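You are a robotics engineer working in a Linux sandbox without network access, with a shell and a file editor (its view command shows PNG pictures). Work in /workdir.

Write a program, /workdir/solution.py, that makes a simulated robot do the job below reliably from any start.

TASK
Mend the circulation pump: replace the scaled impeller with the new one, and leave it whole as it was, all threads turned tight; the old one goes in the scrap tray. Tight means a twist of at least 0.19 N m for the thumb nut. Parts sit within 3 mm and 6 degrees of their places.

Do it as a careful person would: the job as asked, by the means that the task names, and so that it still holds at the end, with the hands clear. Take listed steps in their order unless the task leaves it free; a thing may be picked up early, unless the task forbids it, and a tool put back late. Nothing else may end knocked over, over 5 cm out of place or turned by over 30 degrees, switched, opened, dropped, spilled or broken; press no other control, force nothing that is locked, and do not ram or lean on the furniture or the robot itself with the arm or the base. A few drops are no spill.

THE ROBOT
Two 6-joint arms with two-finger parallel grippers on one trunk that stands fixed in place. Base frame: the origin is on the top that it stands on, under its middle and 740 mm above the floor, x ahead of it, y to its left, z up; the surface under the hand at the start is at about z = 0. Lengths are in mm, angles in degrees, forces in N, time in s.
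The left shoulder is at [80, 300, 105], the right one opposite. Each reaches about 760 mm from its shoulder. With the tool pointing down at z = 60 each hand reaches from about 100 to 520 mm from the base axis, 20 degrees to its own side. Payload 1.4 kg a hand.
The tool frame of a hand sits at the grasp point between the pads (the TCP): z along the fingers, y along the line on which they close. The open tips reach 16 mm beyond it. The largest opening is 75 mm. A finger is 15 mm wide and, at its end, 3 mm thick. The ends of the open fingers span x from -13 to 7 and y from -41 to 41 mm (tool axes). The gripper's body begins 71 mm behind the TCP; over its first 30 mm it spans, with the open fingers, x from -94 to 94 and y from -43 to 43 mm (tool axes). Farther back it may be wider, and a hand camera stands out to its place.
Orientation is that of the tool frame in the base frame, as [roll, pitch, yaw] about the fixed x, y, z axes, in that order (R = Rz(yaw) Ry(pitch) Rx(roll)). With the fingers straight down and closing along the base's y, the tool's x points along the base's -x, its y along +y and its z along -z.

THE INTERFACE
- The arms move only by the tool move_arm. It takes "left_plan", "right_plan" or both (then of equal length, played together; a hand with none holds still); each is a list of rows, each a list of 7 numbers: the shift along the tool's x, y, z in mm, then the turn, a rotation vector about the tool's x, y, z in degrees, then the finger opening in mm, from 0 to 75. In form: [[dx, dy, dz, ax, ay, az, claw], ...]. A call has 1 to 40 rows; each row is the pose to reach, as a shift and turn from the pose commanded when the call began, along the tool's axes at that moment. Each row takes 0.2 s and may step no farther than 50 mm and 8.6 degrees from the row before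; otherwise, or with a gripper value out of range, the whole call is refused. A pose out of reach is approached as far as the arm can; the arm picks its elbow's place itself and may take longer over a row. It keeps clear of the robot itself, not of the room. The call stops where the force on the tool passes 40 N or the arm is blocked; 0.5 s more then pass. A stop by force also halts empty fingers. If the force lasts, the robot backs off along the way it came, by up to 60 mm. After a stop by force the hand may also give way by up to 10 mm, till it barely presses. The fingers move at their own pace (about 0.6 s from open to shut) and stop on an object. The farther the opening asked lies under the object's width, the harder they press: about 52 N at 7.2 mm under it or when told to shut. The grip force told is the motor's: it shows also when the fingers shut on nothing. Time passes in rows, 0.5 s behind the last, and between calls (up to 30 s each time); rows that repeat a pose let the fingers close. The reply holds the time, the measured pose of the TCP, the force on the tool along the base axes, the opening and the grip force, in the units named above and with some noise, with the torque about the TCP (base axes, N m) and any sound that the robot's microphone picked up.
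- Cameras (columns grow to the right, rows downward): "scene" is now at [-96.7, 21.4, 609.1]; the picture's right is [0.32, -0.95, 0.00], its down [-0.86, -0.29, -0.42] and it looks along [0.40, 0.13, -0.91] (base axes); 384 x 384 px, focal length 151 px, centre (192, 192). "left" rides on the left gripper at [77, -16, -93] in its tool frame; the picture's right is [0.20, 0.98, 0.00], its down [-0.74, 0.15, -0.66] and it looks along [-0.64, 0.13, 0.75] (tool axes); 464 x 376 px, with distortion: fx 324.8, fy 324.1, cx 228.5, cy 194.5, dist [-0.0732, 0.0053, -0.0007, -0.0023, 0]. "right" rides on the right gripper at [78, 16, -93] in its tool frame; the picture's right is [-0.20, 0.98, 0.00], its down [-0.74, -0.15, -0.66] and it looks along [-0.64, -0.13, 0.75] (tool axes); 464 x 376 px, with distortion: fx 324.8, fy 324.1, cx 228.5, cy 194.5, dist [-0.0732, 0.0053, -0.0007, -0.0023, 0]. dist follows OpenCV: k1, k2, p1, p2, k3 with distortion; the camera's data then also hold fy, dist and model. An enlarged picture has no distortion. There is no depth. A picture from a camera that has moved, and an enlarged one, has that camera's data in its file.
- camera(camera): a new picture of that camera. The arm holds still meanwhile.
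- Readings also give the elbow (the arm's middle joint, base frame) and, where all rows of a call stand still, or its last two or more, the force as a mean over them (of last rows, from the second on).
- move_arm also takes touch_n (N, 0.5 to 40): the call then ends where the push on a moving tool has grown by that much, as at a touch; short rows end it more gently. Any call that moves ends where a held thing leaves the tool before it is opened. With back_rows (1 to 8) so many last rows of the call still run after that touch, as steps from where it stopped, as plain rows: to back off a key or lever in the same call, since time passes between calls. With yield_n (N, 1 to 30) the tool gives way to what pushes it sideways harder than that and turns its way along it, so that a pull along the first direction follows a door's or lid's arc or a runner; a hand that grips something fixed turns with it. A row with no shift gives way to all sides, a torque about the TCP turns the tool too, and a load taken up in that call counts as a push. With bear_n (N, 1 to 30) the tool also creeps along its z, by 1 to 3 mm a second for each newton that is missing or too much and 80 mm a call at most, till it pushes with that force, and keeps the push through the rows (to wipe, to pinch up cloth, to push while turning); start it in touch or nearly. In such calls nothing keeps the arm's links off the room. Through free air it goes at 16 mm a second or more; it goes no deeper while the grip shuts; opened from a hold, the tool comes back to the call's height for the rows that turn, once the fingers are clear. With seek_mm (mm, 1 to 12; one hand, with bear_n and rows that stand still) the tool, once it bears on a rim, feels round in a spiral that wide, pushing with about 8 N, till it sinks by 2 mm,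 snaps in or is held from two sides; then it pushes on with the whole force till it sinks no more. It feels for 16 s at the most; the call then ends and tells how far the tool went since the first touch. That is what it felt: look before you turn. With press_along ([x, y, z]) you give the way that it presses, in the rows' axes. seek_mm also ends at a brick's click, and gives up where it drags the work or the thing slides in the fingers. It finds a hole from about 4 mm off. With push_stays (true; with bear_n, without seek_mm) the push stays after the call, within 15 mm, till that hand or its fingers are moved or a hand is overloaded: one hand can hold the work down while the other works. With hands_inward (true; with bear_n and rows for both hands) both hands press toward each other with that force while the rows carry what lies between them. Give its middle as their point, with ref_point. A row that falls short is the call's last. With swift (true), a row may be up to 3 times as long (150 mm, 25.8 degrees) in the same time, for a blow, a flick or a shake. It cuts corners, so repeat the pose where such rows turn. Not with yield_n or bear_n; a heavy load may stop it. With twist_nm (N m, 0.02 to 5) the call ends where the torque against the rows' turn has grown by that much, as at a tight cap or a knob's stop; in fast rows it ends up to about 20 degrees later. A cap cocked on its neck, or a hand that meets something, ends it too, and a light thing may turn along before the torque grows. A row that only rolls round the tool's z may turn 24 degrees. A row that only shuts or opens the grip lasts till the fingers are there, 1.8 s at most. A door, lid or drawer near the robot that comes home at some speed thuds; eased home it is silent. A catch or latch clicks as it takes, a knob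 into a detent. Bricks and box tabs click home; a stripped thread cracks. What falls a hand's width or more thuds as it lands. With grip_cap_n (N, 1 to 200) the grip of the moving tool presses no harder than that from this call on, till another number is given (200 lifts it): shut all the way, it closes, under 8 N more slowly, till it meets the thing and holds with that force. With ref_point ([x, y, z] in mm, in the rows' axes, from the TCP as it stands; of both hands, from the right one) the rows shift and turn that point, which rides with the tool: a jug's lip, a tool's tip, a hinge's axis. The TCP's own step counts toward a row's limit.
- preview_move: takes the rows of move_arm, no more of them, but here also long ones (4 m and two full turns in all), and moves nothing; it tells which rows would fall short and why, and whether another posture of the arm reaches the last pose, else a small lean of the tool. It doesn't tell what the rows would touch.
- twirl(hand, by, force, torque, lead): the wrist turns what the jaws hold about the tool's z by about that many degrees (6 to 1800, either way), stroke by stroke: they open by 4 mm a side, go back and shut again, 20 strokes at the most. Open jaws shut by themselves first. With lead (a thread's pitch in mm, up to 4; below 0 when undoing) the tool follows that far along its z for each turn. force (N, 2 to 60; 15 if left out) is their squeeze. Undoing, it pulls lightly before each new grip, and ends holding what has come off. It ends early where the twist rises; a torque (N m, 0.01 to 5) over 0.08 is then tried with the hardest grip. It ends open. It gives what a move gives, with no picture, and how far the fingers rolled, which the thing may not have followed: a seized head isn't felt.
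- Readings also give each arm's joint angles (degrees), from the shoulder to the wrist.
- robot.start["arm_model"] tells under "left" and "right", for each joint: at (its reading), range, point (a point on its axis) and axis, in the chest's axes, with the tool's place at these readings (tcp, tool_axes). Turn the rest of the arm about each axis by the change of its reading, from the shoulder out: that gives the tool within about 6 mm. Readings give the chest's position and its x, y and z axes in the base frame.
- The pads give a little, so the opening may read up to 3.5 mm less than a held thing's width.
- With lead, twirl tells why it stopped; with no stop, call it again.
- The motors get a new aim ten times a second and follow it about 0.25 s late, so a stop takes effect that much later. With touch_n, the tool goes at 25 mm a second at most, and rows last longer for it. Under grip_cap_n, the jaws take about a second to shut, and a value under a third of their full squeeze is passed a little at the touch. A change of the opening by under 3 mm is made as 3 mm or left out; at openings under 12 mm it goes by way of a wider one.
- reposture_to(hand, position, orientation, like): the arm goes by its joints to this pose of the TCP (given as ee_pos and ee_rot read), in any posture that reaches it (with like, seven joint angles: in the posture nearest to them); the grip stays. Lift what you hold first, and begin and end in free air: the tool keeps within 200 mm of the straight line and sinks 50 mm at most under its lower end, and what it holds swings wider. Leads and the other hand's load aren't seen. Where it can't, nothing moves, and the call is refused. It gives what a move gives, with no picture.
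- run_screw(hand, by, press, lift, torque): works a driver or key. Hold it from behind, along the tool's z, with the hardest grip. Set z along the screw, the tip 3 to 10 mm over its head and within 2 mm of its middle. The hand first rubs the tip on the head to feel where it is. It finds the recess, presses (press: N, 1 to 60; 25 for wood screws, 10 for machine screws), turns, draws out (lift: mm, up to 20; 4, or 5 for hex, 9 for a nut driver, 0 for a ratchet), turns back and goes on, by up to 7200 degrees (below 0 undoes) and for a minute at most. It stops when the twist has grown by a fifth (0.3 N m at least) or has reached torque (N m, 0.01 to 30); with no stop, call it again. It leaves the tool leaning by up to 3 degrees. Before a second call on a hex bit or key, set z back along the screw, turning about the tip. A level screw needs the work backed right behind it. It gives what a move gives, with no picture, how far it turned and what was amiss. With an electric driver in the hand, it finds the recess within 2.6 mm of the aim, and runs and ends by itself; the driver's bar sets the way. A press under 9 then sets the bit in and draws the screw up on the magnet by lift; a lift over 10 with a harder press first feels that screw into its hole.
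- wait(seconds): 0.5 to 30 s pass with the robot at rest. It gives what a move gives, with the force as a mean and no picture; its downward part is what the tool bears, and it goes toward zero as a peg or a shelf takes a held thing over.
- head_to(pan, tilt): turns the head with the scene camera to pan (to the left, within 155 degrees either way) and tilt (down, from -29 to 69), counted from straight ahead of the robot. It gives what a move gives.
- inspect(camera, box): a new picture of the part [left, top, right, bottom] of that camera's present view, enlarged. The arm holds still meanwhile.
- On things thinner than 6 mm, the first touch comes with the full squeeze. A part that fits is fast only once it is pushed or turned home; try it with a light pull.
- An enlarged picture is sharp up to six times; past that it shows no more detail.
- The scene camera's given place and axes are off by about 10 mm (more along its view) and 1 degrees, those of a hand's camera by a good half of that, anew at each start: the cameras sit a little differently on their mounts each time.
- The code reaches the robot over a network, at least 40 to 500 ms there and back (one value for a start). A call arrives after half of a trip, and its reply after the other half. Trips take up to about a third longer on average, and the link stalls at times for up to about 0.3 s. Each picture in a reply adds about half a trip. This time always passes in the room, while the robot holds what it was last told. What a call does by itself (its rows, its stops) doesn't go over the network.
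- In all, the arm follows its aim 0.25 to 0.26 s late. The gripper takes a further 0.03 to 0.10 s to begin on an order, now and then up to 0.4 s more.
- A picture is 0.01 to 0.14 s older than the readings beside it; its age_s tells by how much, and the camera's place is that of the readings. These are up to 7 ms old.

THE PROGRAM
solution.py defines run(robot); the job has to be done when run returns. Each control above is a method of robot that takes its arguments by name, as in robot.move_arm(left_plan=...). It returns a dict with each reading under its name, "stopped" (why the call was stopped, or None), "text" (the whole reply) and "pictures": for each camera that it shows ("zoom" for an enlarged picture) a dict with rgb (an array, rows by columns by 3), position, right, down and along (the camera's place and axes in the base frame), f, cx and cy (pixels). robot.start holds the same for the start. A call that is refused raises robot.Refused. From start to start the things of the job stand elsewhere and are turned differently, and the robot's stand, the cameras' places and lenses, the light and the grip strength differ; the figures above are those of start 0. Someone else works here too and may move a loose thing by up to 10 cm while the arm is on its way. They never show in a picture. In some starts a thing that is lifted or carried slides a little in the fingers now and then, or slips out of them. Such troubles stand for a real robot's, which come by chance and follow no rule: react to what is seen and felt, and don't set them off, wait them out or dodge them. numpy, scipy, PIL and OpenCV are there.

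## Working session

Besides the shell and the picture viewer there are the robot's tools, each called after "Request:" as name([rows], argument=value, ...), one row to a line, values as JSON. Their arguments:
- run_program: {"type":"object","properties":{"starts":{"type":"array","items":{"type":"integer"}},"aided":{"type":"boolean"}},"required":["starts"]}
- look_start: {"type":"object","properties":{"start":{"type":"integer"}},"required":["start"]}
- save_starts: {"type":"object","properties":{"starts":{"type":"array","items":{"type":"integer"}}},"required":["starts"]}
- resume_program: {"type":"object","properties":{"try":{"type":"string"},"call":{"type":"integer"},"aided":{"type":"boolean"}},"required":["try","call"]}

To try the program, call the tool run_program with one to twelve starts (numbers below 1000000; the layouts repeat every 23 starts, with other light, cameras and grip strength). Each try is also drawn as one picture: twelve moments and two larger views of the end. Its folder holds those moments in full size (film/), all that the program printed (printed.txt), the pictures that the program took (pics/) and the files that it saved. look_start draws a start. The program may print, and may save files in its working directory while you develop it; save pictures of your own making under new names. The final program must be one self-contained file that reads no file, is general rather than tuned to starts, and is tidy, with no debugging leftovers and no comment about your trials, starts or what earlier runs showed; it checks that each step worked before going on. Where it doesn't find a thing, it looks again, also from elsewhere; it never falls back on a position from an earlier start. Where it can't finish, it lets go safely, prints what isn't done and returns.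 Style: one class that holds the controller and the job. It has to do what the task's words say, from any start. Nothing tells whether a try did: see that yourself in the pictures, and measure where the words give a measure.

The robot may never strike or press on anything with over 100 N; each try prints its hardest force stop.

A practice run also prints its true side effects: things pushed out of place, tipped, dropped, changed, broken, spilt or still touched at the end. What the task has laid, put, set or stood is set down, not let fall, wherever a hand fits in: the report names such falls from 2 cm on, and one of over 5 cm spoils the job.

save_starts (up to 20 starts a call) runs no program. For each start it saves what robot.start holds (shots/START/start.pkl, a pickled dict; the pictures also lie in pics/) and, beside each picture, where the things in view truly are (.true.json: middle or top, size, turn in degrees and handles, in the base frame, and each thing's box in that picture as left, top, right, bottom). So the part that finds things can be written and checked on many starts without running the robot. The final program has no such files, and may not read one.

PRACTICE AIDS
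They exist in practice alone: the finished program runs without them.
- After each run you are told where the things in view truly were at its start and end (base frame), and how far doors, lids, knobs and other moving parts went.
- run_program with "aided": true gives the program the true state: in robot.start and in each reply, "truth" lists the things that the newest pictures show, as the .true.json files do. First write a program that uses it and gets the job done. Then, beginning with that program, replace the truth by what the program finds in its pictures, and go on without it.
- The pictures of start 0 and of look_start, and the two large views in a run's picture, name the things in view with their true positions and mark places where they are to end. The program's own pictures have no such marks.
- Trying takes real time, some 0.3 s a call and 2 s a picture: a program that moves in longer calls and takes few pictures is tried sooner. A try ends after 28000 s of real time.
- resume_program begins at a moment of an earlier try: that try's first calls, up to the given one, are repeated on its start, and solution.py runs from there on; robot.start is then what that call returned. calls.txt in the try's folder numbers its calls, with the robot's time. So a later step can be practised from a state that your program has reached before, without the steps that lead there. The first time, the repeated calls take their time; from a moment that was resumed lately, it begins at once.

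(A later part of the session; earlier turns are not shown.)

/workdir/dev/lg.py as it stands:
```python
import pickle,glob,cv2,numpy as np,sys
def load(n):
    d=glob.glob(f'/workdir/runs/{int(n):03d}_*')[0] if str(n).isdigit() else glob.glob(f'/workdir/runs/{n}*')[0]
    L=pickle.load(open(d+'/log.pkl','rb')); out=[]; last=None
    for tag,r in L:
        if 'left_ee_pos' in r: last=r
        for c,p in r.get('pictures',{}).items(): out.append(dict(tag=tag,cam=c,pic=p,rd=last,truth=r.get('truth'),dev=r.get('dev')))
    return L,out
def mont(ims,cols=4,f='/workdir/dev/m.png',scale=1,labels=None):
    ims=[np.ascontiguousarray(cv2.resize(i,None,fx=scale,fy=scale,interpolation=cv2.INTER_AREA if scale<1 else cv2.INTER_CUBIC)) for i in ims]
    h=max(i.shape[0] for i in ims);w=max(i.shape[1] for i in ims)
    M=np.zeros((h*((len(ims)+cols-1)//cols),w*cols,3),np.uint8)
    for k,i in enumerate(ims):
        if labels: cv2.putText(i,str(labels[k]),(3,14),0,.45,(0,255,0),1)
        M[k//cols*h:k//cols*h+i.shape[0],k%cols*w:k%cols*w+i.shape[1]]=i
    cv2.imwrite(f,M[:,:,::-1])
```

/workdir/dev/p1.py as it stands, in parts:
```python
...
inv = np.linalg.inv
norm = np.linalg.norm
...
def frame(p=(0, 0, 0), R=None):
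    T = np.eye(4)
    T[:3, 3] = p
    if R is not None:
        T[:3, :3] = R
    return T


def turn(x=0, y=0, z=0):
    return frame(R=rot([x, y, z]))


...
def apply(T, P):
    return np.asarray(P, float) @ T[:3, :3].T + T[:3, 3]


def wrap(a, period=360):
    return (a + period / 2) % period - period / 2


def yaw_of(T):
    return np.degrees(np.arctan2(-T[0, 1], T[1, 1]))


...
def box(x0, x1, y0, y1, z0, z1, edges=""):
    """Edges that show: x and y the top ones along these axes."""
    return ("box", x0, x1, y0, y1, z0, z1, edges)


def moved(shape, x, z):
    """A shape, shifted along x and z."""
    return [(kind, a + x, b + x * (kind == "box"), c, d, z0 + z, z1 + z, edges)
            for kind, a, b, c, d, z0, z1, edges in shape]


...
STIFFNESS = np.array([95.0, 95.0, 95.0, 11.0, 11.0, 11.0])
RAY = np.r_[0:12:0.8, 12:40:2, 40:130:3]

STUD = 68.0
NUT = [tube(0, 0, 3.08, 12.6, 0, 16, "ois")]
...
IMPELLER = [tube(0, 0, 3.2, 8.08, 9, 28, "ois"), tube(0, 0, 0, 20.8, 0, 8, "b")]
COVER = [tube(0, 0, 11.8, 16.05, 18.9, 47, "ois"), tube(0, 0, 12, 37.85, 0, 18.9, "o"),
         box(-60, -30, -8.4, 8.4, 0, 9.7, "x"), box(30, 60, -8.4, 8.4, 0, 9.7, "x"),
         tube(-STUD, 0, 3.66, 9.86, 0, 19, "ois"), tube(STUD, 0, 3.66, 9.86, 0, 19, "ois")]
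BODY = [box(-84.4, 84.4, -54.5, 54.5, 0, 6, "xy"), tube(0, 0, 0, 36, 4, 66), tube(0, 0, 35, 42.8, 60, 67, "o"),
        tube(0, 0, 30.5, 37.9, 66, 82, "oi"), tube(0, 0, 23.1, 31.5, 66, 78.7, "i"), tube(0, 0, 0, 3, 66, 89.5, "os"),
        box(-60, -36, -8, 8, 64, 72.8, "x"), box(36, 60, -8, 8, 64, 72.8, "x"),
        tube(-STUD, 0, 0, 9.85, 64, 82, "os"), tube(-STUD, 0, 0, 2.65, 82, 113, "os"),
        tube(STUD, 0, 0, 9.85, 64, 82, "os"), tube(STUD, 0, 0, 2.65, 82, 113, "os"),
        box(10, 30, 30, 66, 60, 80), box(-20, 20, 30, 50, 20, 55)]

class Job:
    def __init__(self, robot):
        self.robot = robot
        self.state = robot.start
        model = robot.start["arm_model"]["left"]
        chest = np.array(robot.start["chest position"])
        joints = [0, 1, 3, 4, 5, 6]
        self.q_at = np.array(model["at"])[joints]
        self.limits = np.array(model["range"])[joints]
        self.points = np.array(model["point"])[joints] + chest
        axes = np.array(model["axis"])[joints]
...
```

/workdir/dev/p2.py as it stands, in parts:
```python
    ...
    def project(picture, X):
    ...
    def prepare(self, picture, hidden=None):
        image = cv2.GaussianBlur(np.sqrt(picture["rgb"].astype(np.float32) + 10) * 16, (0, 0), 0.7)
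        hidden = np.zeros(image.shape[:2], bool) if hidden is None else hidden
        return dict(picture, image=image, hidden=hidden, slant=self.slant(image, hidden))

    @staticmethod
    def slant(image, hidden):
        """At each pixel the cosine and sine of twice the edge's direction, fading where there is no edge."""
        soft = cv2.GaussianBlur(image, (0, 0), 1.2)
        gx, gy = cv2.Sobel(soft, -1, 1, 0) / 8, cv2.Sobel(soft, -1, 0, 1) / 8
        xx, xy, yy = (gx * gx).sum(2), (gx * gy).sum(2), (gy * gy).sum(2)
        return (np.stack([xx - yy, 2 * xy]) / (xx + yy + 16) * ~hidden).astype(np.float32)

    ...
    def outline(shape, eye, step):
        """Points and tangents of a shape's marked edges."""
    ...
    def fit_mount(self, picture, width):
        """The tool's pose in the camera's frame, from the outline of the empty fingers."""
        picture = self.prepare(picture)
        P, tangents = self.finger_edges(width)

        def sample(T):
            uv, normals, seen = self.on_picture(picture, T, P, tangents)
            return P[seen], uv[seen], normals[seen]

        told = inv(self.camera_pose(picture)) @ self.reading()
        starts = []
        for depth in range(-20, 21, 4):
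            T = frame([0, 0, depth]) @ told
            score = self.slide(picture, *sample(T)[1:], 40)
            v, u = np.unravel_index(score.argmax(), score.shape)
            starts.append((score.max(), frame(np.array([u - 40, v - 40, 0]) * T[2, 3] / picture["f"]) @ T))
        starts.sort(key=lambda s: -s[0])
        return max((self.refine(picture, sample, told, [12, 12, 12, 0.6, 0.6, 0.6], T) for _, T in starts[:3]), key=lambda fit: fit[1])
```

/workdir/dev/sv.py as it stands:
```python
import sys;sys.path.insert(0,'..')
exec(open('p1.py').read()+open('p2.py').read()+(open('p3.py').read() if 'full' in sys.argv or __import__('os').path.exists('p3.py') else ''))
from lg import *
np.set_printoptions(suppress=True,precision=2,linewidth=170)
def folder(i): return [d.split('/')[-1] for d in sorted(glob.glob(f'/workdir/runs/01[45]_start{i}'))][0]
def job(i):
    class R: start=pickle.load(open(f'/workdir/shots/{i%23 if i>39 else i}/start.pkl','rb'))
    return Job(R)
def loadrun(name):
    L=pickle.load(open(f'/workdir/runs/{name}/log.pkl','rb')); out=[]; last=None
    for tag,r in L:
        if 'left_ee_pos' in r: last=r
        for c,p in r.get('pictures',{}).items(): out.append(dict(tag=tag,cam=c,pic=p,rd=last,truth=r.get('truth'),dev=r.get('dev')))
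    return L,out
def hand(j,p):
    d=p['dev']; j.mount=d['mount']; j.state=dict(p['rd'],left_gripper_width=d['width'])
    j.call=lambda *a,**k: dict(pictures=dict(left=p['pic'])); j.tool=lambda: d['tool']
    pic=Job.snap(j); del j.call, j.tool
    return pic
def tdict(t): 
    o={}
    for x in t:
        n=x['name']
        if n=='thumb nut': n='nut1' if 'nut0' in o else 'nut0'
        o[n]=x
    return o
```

```bash
cd /workdir/dev; cat > p3.py <<'E'
    # ---- searching

    def top_view(self, picture, grid, z):
        """Edge slants and colours of a picture, laid onto a grid of places at height z."""
        X = apply(inv(picture["pose"]), np.dstack([grid, np.full(grid.shape[:2], z)]))
        uv = self.project(picture, X).astype(np.float32)
        unseen = cv2.remap(picture["hidden"].astype(np.uint8), uv, None, cv2.INTER_NEAREST, borderValue=1) > 0
        unseen |= norm(X[..., :2], axis=2) > 1.6 * X[..., 2]
        blur = 0.4 * CELL * picture["f"] / np.median(X[~unseen, 2]) if not unseen.all() else 1
        image = cv2.remap(cv2.GaussianBlur(picture["image"], (0, 0), blur), uv, None, cv2.INTER_LINEAR,
                          borderMode=cv2.BORDER_REPLICATE)
        return self.slant(image, unseen, 0.6), np.where(unseen[..., None], 9, self.chroma(image))

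    @staticmethod
    def chroma(image):
        return 2 * np.log(image[..., ::2] / image[..., 1:2])

    @staticmethod
    def likeness(chroma, colour):
        return np.exp(-0.5 * (((chroma - colour[:2]) / colour[2:]) ** 2).sum(-1))

    def scan(self, picture, shape, colour, z, centre, reach, yaws=(0,), count=4):
        """The upright poses at height z, within reach of a centre, that suit edges and colour best."""
        P, tangents = self.outline(shape, np.array([1.0, 0, 1e3]), 5.0 if len(yaws) > 1 else 2.5)
        level = np.abs(tangents[:, 2]) < 0.5
        P, tangents = P[level], tangents[level]
        rim, half = int(norm(P[:, :2], axis=1).max() / CELL) + 2, int(reach / CELL)
        steps, size = CELL * np.arange(-half - rim, half + rim + 1), 2 * half + 1
        grid = np.dstack(np.meshgrid(steps + centre[0], steps + centre[1]))
        views = {}
        for height in np.unique(P[:, 2]):
            slant, chroma = self.top_view(picture, grid, z + height)
            views[height] = slant, self.likeness(chroma, colour).astype(np.float32)
        scores = []
        for yaw in yaws:
            edges, tint = np.zeros((2, size, size), np.float32)
            for (x, y, height), (tx, ty, _) in zip(apply(turn(z=yaw), P), apply(turn(z=yaw), tangents)):
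                slant, likeness = views[height]
                u, v = round(x / CELL) + rim, round(y / CELL) + rim
                edges += slant[0, v:v + size, u:u + size] * float(ty * ty - tx * tx)
                edges -= slant[1, v:v + size, u:u + size] * float(2 * tx * ty)
                u, v = round(0.8 * x / CELL) + rim, round(0.8 * y / CELL) + rim
                tint += likeness[v:v + size, u:u + size]
            scores.append((edges / len(P) + 0.1) * np.sqrt(tint / len(P)))
        best, which = np.max(scores, 0), np.argmax(scores, 0)
        found = []
        for _ in range(count):
            v, u = np.unravel_index(best.argmax(), best.shape)
            found.append((float(best[v, u]), frame((*grid[v + rim, u + rim], z)) @ turn(z=yaws[which[v, u]])))
            cv2.circle(best, (int(u), int(v)), max(4, rim // 2), -1.0, -1)
        return found

E
python - <<'E'
s=open('/workdir/dev/p2.py').read()
s=s.replace("def slant(image, hidden):","def slant(image, hidden, blur=1.2):").replace("soft = cv2.GaussianBlur(image, (0, 0), 1.2)","soft = cv2.GaussianBlur(image, (0, 0), blur)")
s=s.replace("for depth in range(-20, 21, 4):","for depth in range(-32, 33, 4):")
open('/workdir/dev/p2.py','w').write(s.rstrip('\n')+'\n\n')
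s=open('/workdir/dev/p1.py').read()
s=s.replace("RAY = np.r_","CELL = 2.0\nRAY = np.r_")
s=s.replace('''

class Job:''','''SCRAP_TRAY = [box(-70, 70, -70, 70, 23, 25, "xy")]
PARTS_TRAY = [box(-125, 125, -155, 155, 10, 12, "xy")]

# Colours as log(red / green) and log(blue / green), with their tolerances.
GREY, WHITE = np.array([-0.02, 0.03, 0.12, 0.12]), np.array([0.0, -0.04, 0.1, 0.1])
GOLD, YELLOW = np.array([0.18, -0.72, 0.18, 0.25]), np.array([0.12, -0.58, 0.12, 0.15])
RED, BLUE = np.array([0.58, -0.06, 0.2, 0.15]), np.array([-0.4, 0.6, 0.3, 0.3])


class Job:''')
open('/workdir/dev/p1.py','w').write(s)
E
cat > t3.py <<'E'
from sv import *
import time
TOP=BODY[:1]+moved(COVER,0,82)+moved(NUT,STUD,101)+moved(NUT,-STUD,101)
for i in range(int(sys.argv[1]),int(sys.argv[2])):
    j=job(i); L,o=loadrun(folder(i)); p=[x for x in o if x['cam']=='overview'][0]; T=tdict(p['truth']); pic=j.prepare(p['pic']); line='%2d'%i
    for name,shape,col,z,tn,yaws,per in (('pump',TOP,GREY,0,'pump cover',range(0,180,4),180),('imp',IMPELLER,WHITE,4,'new impeller',(0,),1e-9),('scrap',SCRAP_TRAY,RED,0,'scrap tray',range(0,90,3),90),('tray',PARTS_TRAY,YELLOW,0,'parts tray',range(0,180,2),180)):
        t0=time.time(); f=j.scan(pic,shape,col,z,(330,220),480,yaws); t=T.get(tn)
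        e=[(norm(P[:2,3]-t['centre'][:2]) if t else -1) for s,P in f]; k=int(np.argmin(e))
        line+=' | %s #%d e%2.0f y%3.0f s%.2f o%.2f %.0fs'%(name,k,e[k],wrap(yaw_of(f[k][1])-(t['yaw'] if t else 0),per),f[k][0],f[0 if k else 1][0],time.time()-t0)
    print(line,flush=True)
E
(python t3.py 0 12 > a.txt &  python t3.py 12 23 > b.txt; wait); cat a.txt b.txt
```

```text
Traceback (most recent call last):
  File "/workdir/dev/t3.py", line 7, in <module>
    t0=time.time(); f=j.scan(pic,shape,col,z,(330,220),480,yaws); t=T.get(tn)
                      ~~~~~~^^^^^^^^^^^^^^^^^^^^^^^^^^^^^^^^^^^^
  File "<string>", line 565, in scan
KeyError: np.float64(5.999999999999999)
Traceback (most recent call last):
  File "/workdir/dev/t3.py", line 7, in <module>
    t0=time.time(); f=j.scan(pic,shape,col,z,(330,220),480,yaws); t=T.get(tn)
                      ~~~~~~^^^^^^^^^^^^^^^^^^^^^^^^^^^^^^^^^^^^
  File "<string>", line 565, in scan
KeyError: np.float64(5.999999999999999)
```

```bash
cd /workdir/dev; python - <<'E'
s=open('p3.py').read()
s=s.replace("for height in np.unique(P[:, 2]):","for height in np.unique(P[:, 2].round(1)):").replace("slant, likeness = views[height]","slant, likeness = views[height.round(1)]")
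open('p3.py','w').write(s)
E
export OMP_NUM_THREADS=1; (python t3.py 0 12 > a.txt &  python t3.py 12 23 > b.txt; wait); cat a.txt b.txt
```

```text
 0 | pump #0 e31 y  0 s0.36 o0.24 3s | imp #0 e37 y -0 s0.54 o0.40 0s | scrap #0 e25 y  2 s0.81 o0.26 1s | tray #0 e35 y  0 s0.58 o0.24 4s
 1 | pump #0 e17 y -1 s0.36 o0.27 3s | imp #0 e25 y -0 s0.60 o0.39 0s | scrap #0 e15 y -1 s0.71 o0.22 1s | tray #0 e32 y -1 s0.59 o0.23 4s
 2 | pump #0 e23 y -1 s0.39 o0.23 3s | imp #0 e30 y -0 s0.69 o0.47 0s | scrap #0 e17 y -2 s0.78 o0.27 1s | tray #0 e42 y -1 s0.75 o0.35 4s
 3 | pump #0 e 7 y  1 s0.43 o0.26 3s | imp #0 e 6 y -0 s0.72 o0.54 0s | scrap #0 e 1 y -1 s0.78 o0.24 1s | tray #0 e-1 y 44 s0.70 o0.29 4s
 4 | pump #0 e10 y  0 s0.41 o0.23 3s | imp #1 e98 y -0 s0.42 o0.51 0s | scrap #0 e 3 y -1 s0.85 o0.29 1s | tray #0 e18 y -1 s0.76 o0.29 4s
 5 | pump #0 e16 y -2 s0.42 o0.27 3s | imp #0 e24 y -0 s0.73 o0.50 0s | scrap #0 e 8 y -1 s0.76 o0.23 1s | tray #0 e35 y -2 s0.78 o0.33 4s
 6 | pump #0 e 3 y  1 s0.48 o0.26 3s | imp #0 e 5 y -0 s0.69 o0.50 0s | scrap #0 e 2 y  0 s0.89 o0.25 1s | tray #0 e 7 y -1 s0.78 o0.30 4s
 7 | pump #0 e10 y  2 s0.51 o0.29 3s | imp #2 e293 y -0 s0.47 o0.56 0s | scrap #0 e 8 y  3 s0.77 o0.25 1s | tray #0 e16 y  2 s0.50 o0.24 4s
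 8 | pump #0 e12 y  1 s0.51 o0.26 3s | imp #0 e18 y -0 s0.71 o0.57 0s | scrap #0 e14 y  0 s0.87 o0.26 1s | tray #0 e20 y  0 s0.76 o0.31 4s
 9 | pump #0 e14 y  1 s0.49 o0.23 3s | imp #0 e14 y -0 s0.79 o0.49 0s | scrap #0 e21 y -1 s0.78 o0.31 1s | tray #0 e12 y  1 s0.86 o0.35 4s
10 | pump #0 e18 y  0 s0.43 o0.26 3s | imp #0 e20 y -0 s0.65 o0.50 0s | scrap #0 e23 y  0 s0.82 o0.25 1s | tray #0 e26 y -1 s0.70 o0.28 4s
11 | pump #0 e11 y -1 s0.40 o0.24 3s | imp #0 e18 y -0 s0.65 o0.56 0s | scrap #0 e 3 y -1 s0.87 o0.26 1s | tray #0 e15 y  1 s0.73 o0.29 4s
12 | pump #0 e13 y  0 s0.38 o0.23 3s | imp #0 e26 y -0 s0.69 o0.58 0s | scrap #0 e 4 y  2 s0.88 o0.30 1s | tray #0 e19 y  0 s0.88 o0.33 4s
13 | pump #0 e17 y  0 s0.49 o0.23 3s | imp #0 e20 y -0 s0.63 o0.55 0s | scrap #0 e17 y -1 s0.86 o0.25 1s | tray #0 e27 y  1 s0.62 o0.25 4s
14 | pump #0 e10 y  1 s0.38 o0.24 3s | imp #0 e13 y -0 s0.57 o0.47 0s | scrap #0 e 7 y  0 s0.76 o0.30 1s | tray #0 e20 y  0 s0.62 o0.26 4s
15 | pump #0 e19 y  1 s0.49 o0.26 3s | imp #0 e19 y -0 s0.81 o0.53 0s | scrap #0 e23 y -1 s0.80 o0.36 1s | tray #0 e20 y -1 s0.88 o0.39 4s
16 | pump #0 e 7 y -1 s0.48 o0.26 3s | imp #0 e 8 y -0 s0.72 o0.53 0s | scrap #0 e-1 y-12 s0.85 o0.28 1s | tray #0 e 9 y  1 s0.32 o0.20 4s
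17 | pump #0 e18 y  1 s0.42 o0.24 3s | imp #0 e23 y -0 s0.73 o0.50 0s | scrap #0 e21 y  2 s0.84 o0.26 1s | tray #0 e23 y  1 s0.74 o0.29 4s
18 | pump #0 e 3 y  2 s0.42 o0.24 3s | imp #0 e 6 y -0 s0.71 o0.56 0s | scrap #0 e 9 y  1 s0.84 o0.26 1s | tray #0 e 5 y  0 s0.79 o0.35 4s
19 | pump #0 e12 y  0 s0.39 o0.22 3s | imp #0 e17 y -0 s0.54 o0.52 0s | scrap #0 e 4 y -2 s0.85 o0.26 1s | tray #0 e18 y -2 s0.67 o0.26 4s
20 | pump #0 e 8 y -1 s0.45 o0.26 3s | imp #0 e 7 y -0 s0.71 o0.50 0s | scrap #0 e17 y  0 s0.83 o0.26 1s | tray #0 e14 y -1 s0.80 o0.32 4s
21 | pump #0 e17 y -2 s0.40 o0.24 3s | imp #0 e15 y -0 s0.72 o0.50 0s | scrap #0 e16 y  0 s0.82 o0.25 1s | tray #0 e26 y -2 s0.68 o0.29 4s
22 | pump #0 e17 y  0 s0.45 o0.22 3s | imp #0 e16 y -0 s0.71 o0.55 0s | scrap #0 e22 y  1 s0.83 o0.29 1s | tray #0 e19 y  0 s0.93 o0.33 4s
```

```bash
cd /workdir/dev
cat > t4.py <<'E'
from sv import *
L,o=load(9)
ims=[];lab=[]
for k,p in enumerate(o):
    if p['cam']=='left': ims.append(p['pic']['rgb']); lab.append(str(k))
print(len(ims))
sel=list(range(len(ims)))[-24::2]
mont([ims[i] for i in sel],4,labels=[lab[i] for i in sel],scale=.9)
E
python t4.py; grep -n "z 8\|z 7\|z 6\|rel" ../runs/011_start9/printed.txt | head -30; cut -c1-200 ../runs/012_start9/printed.txt | grep -v "^    " | head -30
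```

```text
54
11:relax [ -0.78  -0.78 108.77] [-1.51, 1.31, 2.73] [-0.03, -0.01, 0.04] [275.0, 115.0, 91.0] 3
  pump  [ 0.19 -0.27  0.11  0.01  0.08  0.06] 0.62 [0.04 0.04 0.07 0.06 0.05 0.04]
  pump  [ 0.78 -0.   -0.17 -0.01 -0.   -0.05] 0.66 [0.03 0.03 0.06 0.05 0.05 0.04]
at 470.1 [ -0.38   0.3  -10.19   0.14   0.16  -0.1 ] None [1.9, -0.9, 2.0] [0.02, -0.01, 0.02] [275.0, 115.0, 93.0] 2 [281.0, 113.0, 57.0]
grip 472.1 [ 0.51  0.84 -9.77  0.03  0.17 -0.3 ] [0.91, -0.14, 0.44] [1.9, -2.1, 0.8] [0.02, 0.02, -0.03] [276.0, 115.0, 93.0] 2 [281.0, 113.0, 57.0]
bear 8 475.6 [ 0.45 -0.01 -9.05 -0.01 -0.64 -0.2 ] [2.28, -1.69, 7.62] [1.5, -0.7, 8.5] [0.07, 0.06, 0.01] [276.0, 115.0, 93.0] 3 [281.0, 113.0, 57.0]
bear 12 479.0 [ 0.6  -0.33 -4.48  0.07 -1.14 -0.2 ] [1.73, -1.73, 11.76] [1.9, -1.3, 11.6] [0.09, 0.05, -0.03] [275.0, 114.0, 89.0] 4 [281.0, 113.0, 57.0]
bear 16 482.4 [ 0.67 -0.13 -3.25  0.03 -1.94 -0.19] [2.29, -1.74, 16.04] [1.5, -1.8, 15.0] [0.16, 0.18, 0.01] [275.0, 114.0, 88.0] 4 [281.0, 113.0, 57.0]
bear 20 485.9 [-0.28  0.09  3.71  0.11 -2.34 -0.29] [0.72, -0.71, 18.8] [0.7, -0.6, 19.9] [0.07, 0.03, 0.02] [276.0, 114.0, 82.0] 0 [281.0, 113.0, 57.0]
bear 24 489.2 [ 0.1   0.05  4.66  0.09 -2.74 -0.29] [0.92, -1.15, 23.8] [1.3, -1.1, 24.0] [0.11, 0.1, 0.03] [276.0, 114.0, 82.0] 0 [281.0, 113.0, 57.0]
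bear 28 492.7 [ 1.23 -0.02  6.48  0.08 -2.84 -0.29] [-0.11, -0.26, 27.15] [-0.8, 0.4, 28.1] [0.13, 0.04, 0.01] [276.0, 114.0, 82.0] 0 [281.0, 113.0, 57.0]
open 495.4 [-0.02 -0.09  1.97  0.05 -3.44 -0.29] [-0.15, 0.1, -0.19] [0.2, 0.5, -0.6] [-0.01, 0.01, 0.0] [276.0, 114.0, 82.0] 0 [281.0, 113.0, 57.0]
  pump  [-0.31  0.49 -1.24  0.09  0.11 -0.02] 0.62 [0.03 0.03 0.05 0.06 0.04 0.04]
  pump  [ 1.45 -0.61 -0.15 -0.43  0.22  0.18] 0.65 [0.03 0.03 0.06 0.05 0.06 0.05]
  pump  [-1.27  0.63  0.55  0.27 -0.18 -0.16] 0.62 [0.04 0.03 0.07 0.05 0.08 0.05]
  pump  [ 0.27  0.39  0.01  0.28 -0.06  0.09] 0.63 [0.03 0.03 0.05 0.05 0.04 0.04]
grip 527.3 [-8.43  0.11  6.68  0.01 -1.79 -0.36] [-2.98, 2.3, 0.67] [-3.0, 2.1, 0.4] [-0.01, 0.02, 0.0] [276.0, 114.0, 82.0] 0 [281.0, 113.0, 57.0]
up 94 529.6 [-8.44  0.38  6.58  0.01 -1.79 -0.46] [-2.86, 2.27, -2.11] [-3.0, 2.0, -0.5] [-0.09, -0.07, 0.0] [276.0, 114.0, 82.0] 0 [281.0, 113.0, 57.0]
up 98 531.8 [-8.34  0.66  6.28  0.02 -1.69 -0.46] [-4.05, 3.39, -6.45] [-4.5, 3.5, -4.8] [-0.09, -0.13, 0.0] [276.0, 114.0, 82.0] 0 [281.0, 113.0, 57.0]
up 102 534.1 [-8.45  0.12  6.14 -0.07 -1.39 -0.36] [-4.85, 4.71, -8.87] [-3.9, 4.2, -6.6] [-0.11, -0.11, 0.01] [276.0, 114.0, 82.0] 0 [281.0, 113.0, 57.0]
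up 106 536.3 [-8.12  0.48  5.51 -0.07 -1.39 -0.46] [-6.38, 4.97, -11.09] [-5.7, 4.7, -10.0] [-0.11, -0.13, 0.03] [276.0, 114.0, 83.0] 0 [281.0, 113.0, 57.0]
up 110 538.5 [-8.3  -0.14  3.28 -0.05 -0.99 -0.36] [-4.82, 4.56, -11.87] [-4.0, 3.9, -11.7] [-0.13, -0.13, 0.0] [276.0, 114.0, 85.0] 1 [281.0, 113.0, 57.0]
up 114 540.7 [-8.25 -0.21  0.97 -0.05 -0.99 -0.36] [-4.76, 4.31, -11.73] [-4.5, 4.0, -10.8] [-0.13, -0.12, -0.04] [276.0, 114.0, 87.0] 1 [281.0, 113.0, 57.0]
up 118 542.9 [-8.36  0.65 -3.35 -0.05 -0.89 -0.46] [-4.97, 5.01, -12.39] [-6.2, 4.7, -12.1] [-0.08, -0.13, 0.04] [276.0, 114.0, 91.0] 1 [281.0, 113.0, 57.0]
up 122 545.2 [-8.53  0.64 -7.35 -0.04 -0.79 -0.46] [-4.65, 3.94, -12.07] [-3.5, 3.5, -11.5] [-0.09, -0.08, 0.02] [276.0, 114.0, 95.0] 1 [281.0, 113.0, 57.0]
up 126 547.5 [ -8.86   0.21 -14.08  -0.03  -0.59  -0.36] [-3.01, 2.98, -7.9] [-1.2, 2.1, -5.3] [-0.05, -0.04, 0.03] [276.0, 114.0, 102.0] 1 [281.0, 113.0, 57.0]
```

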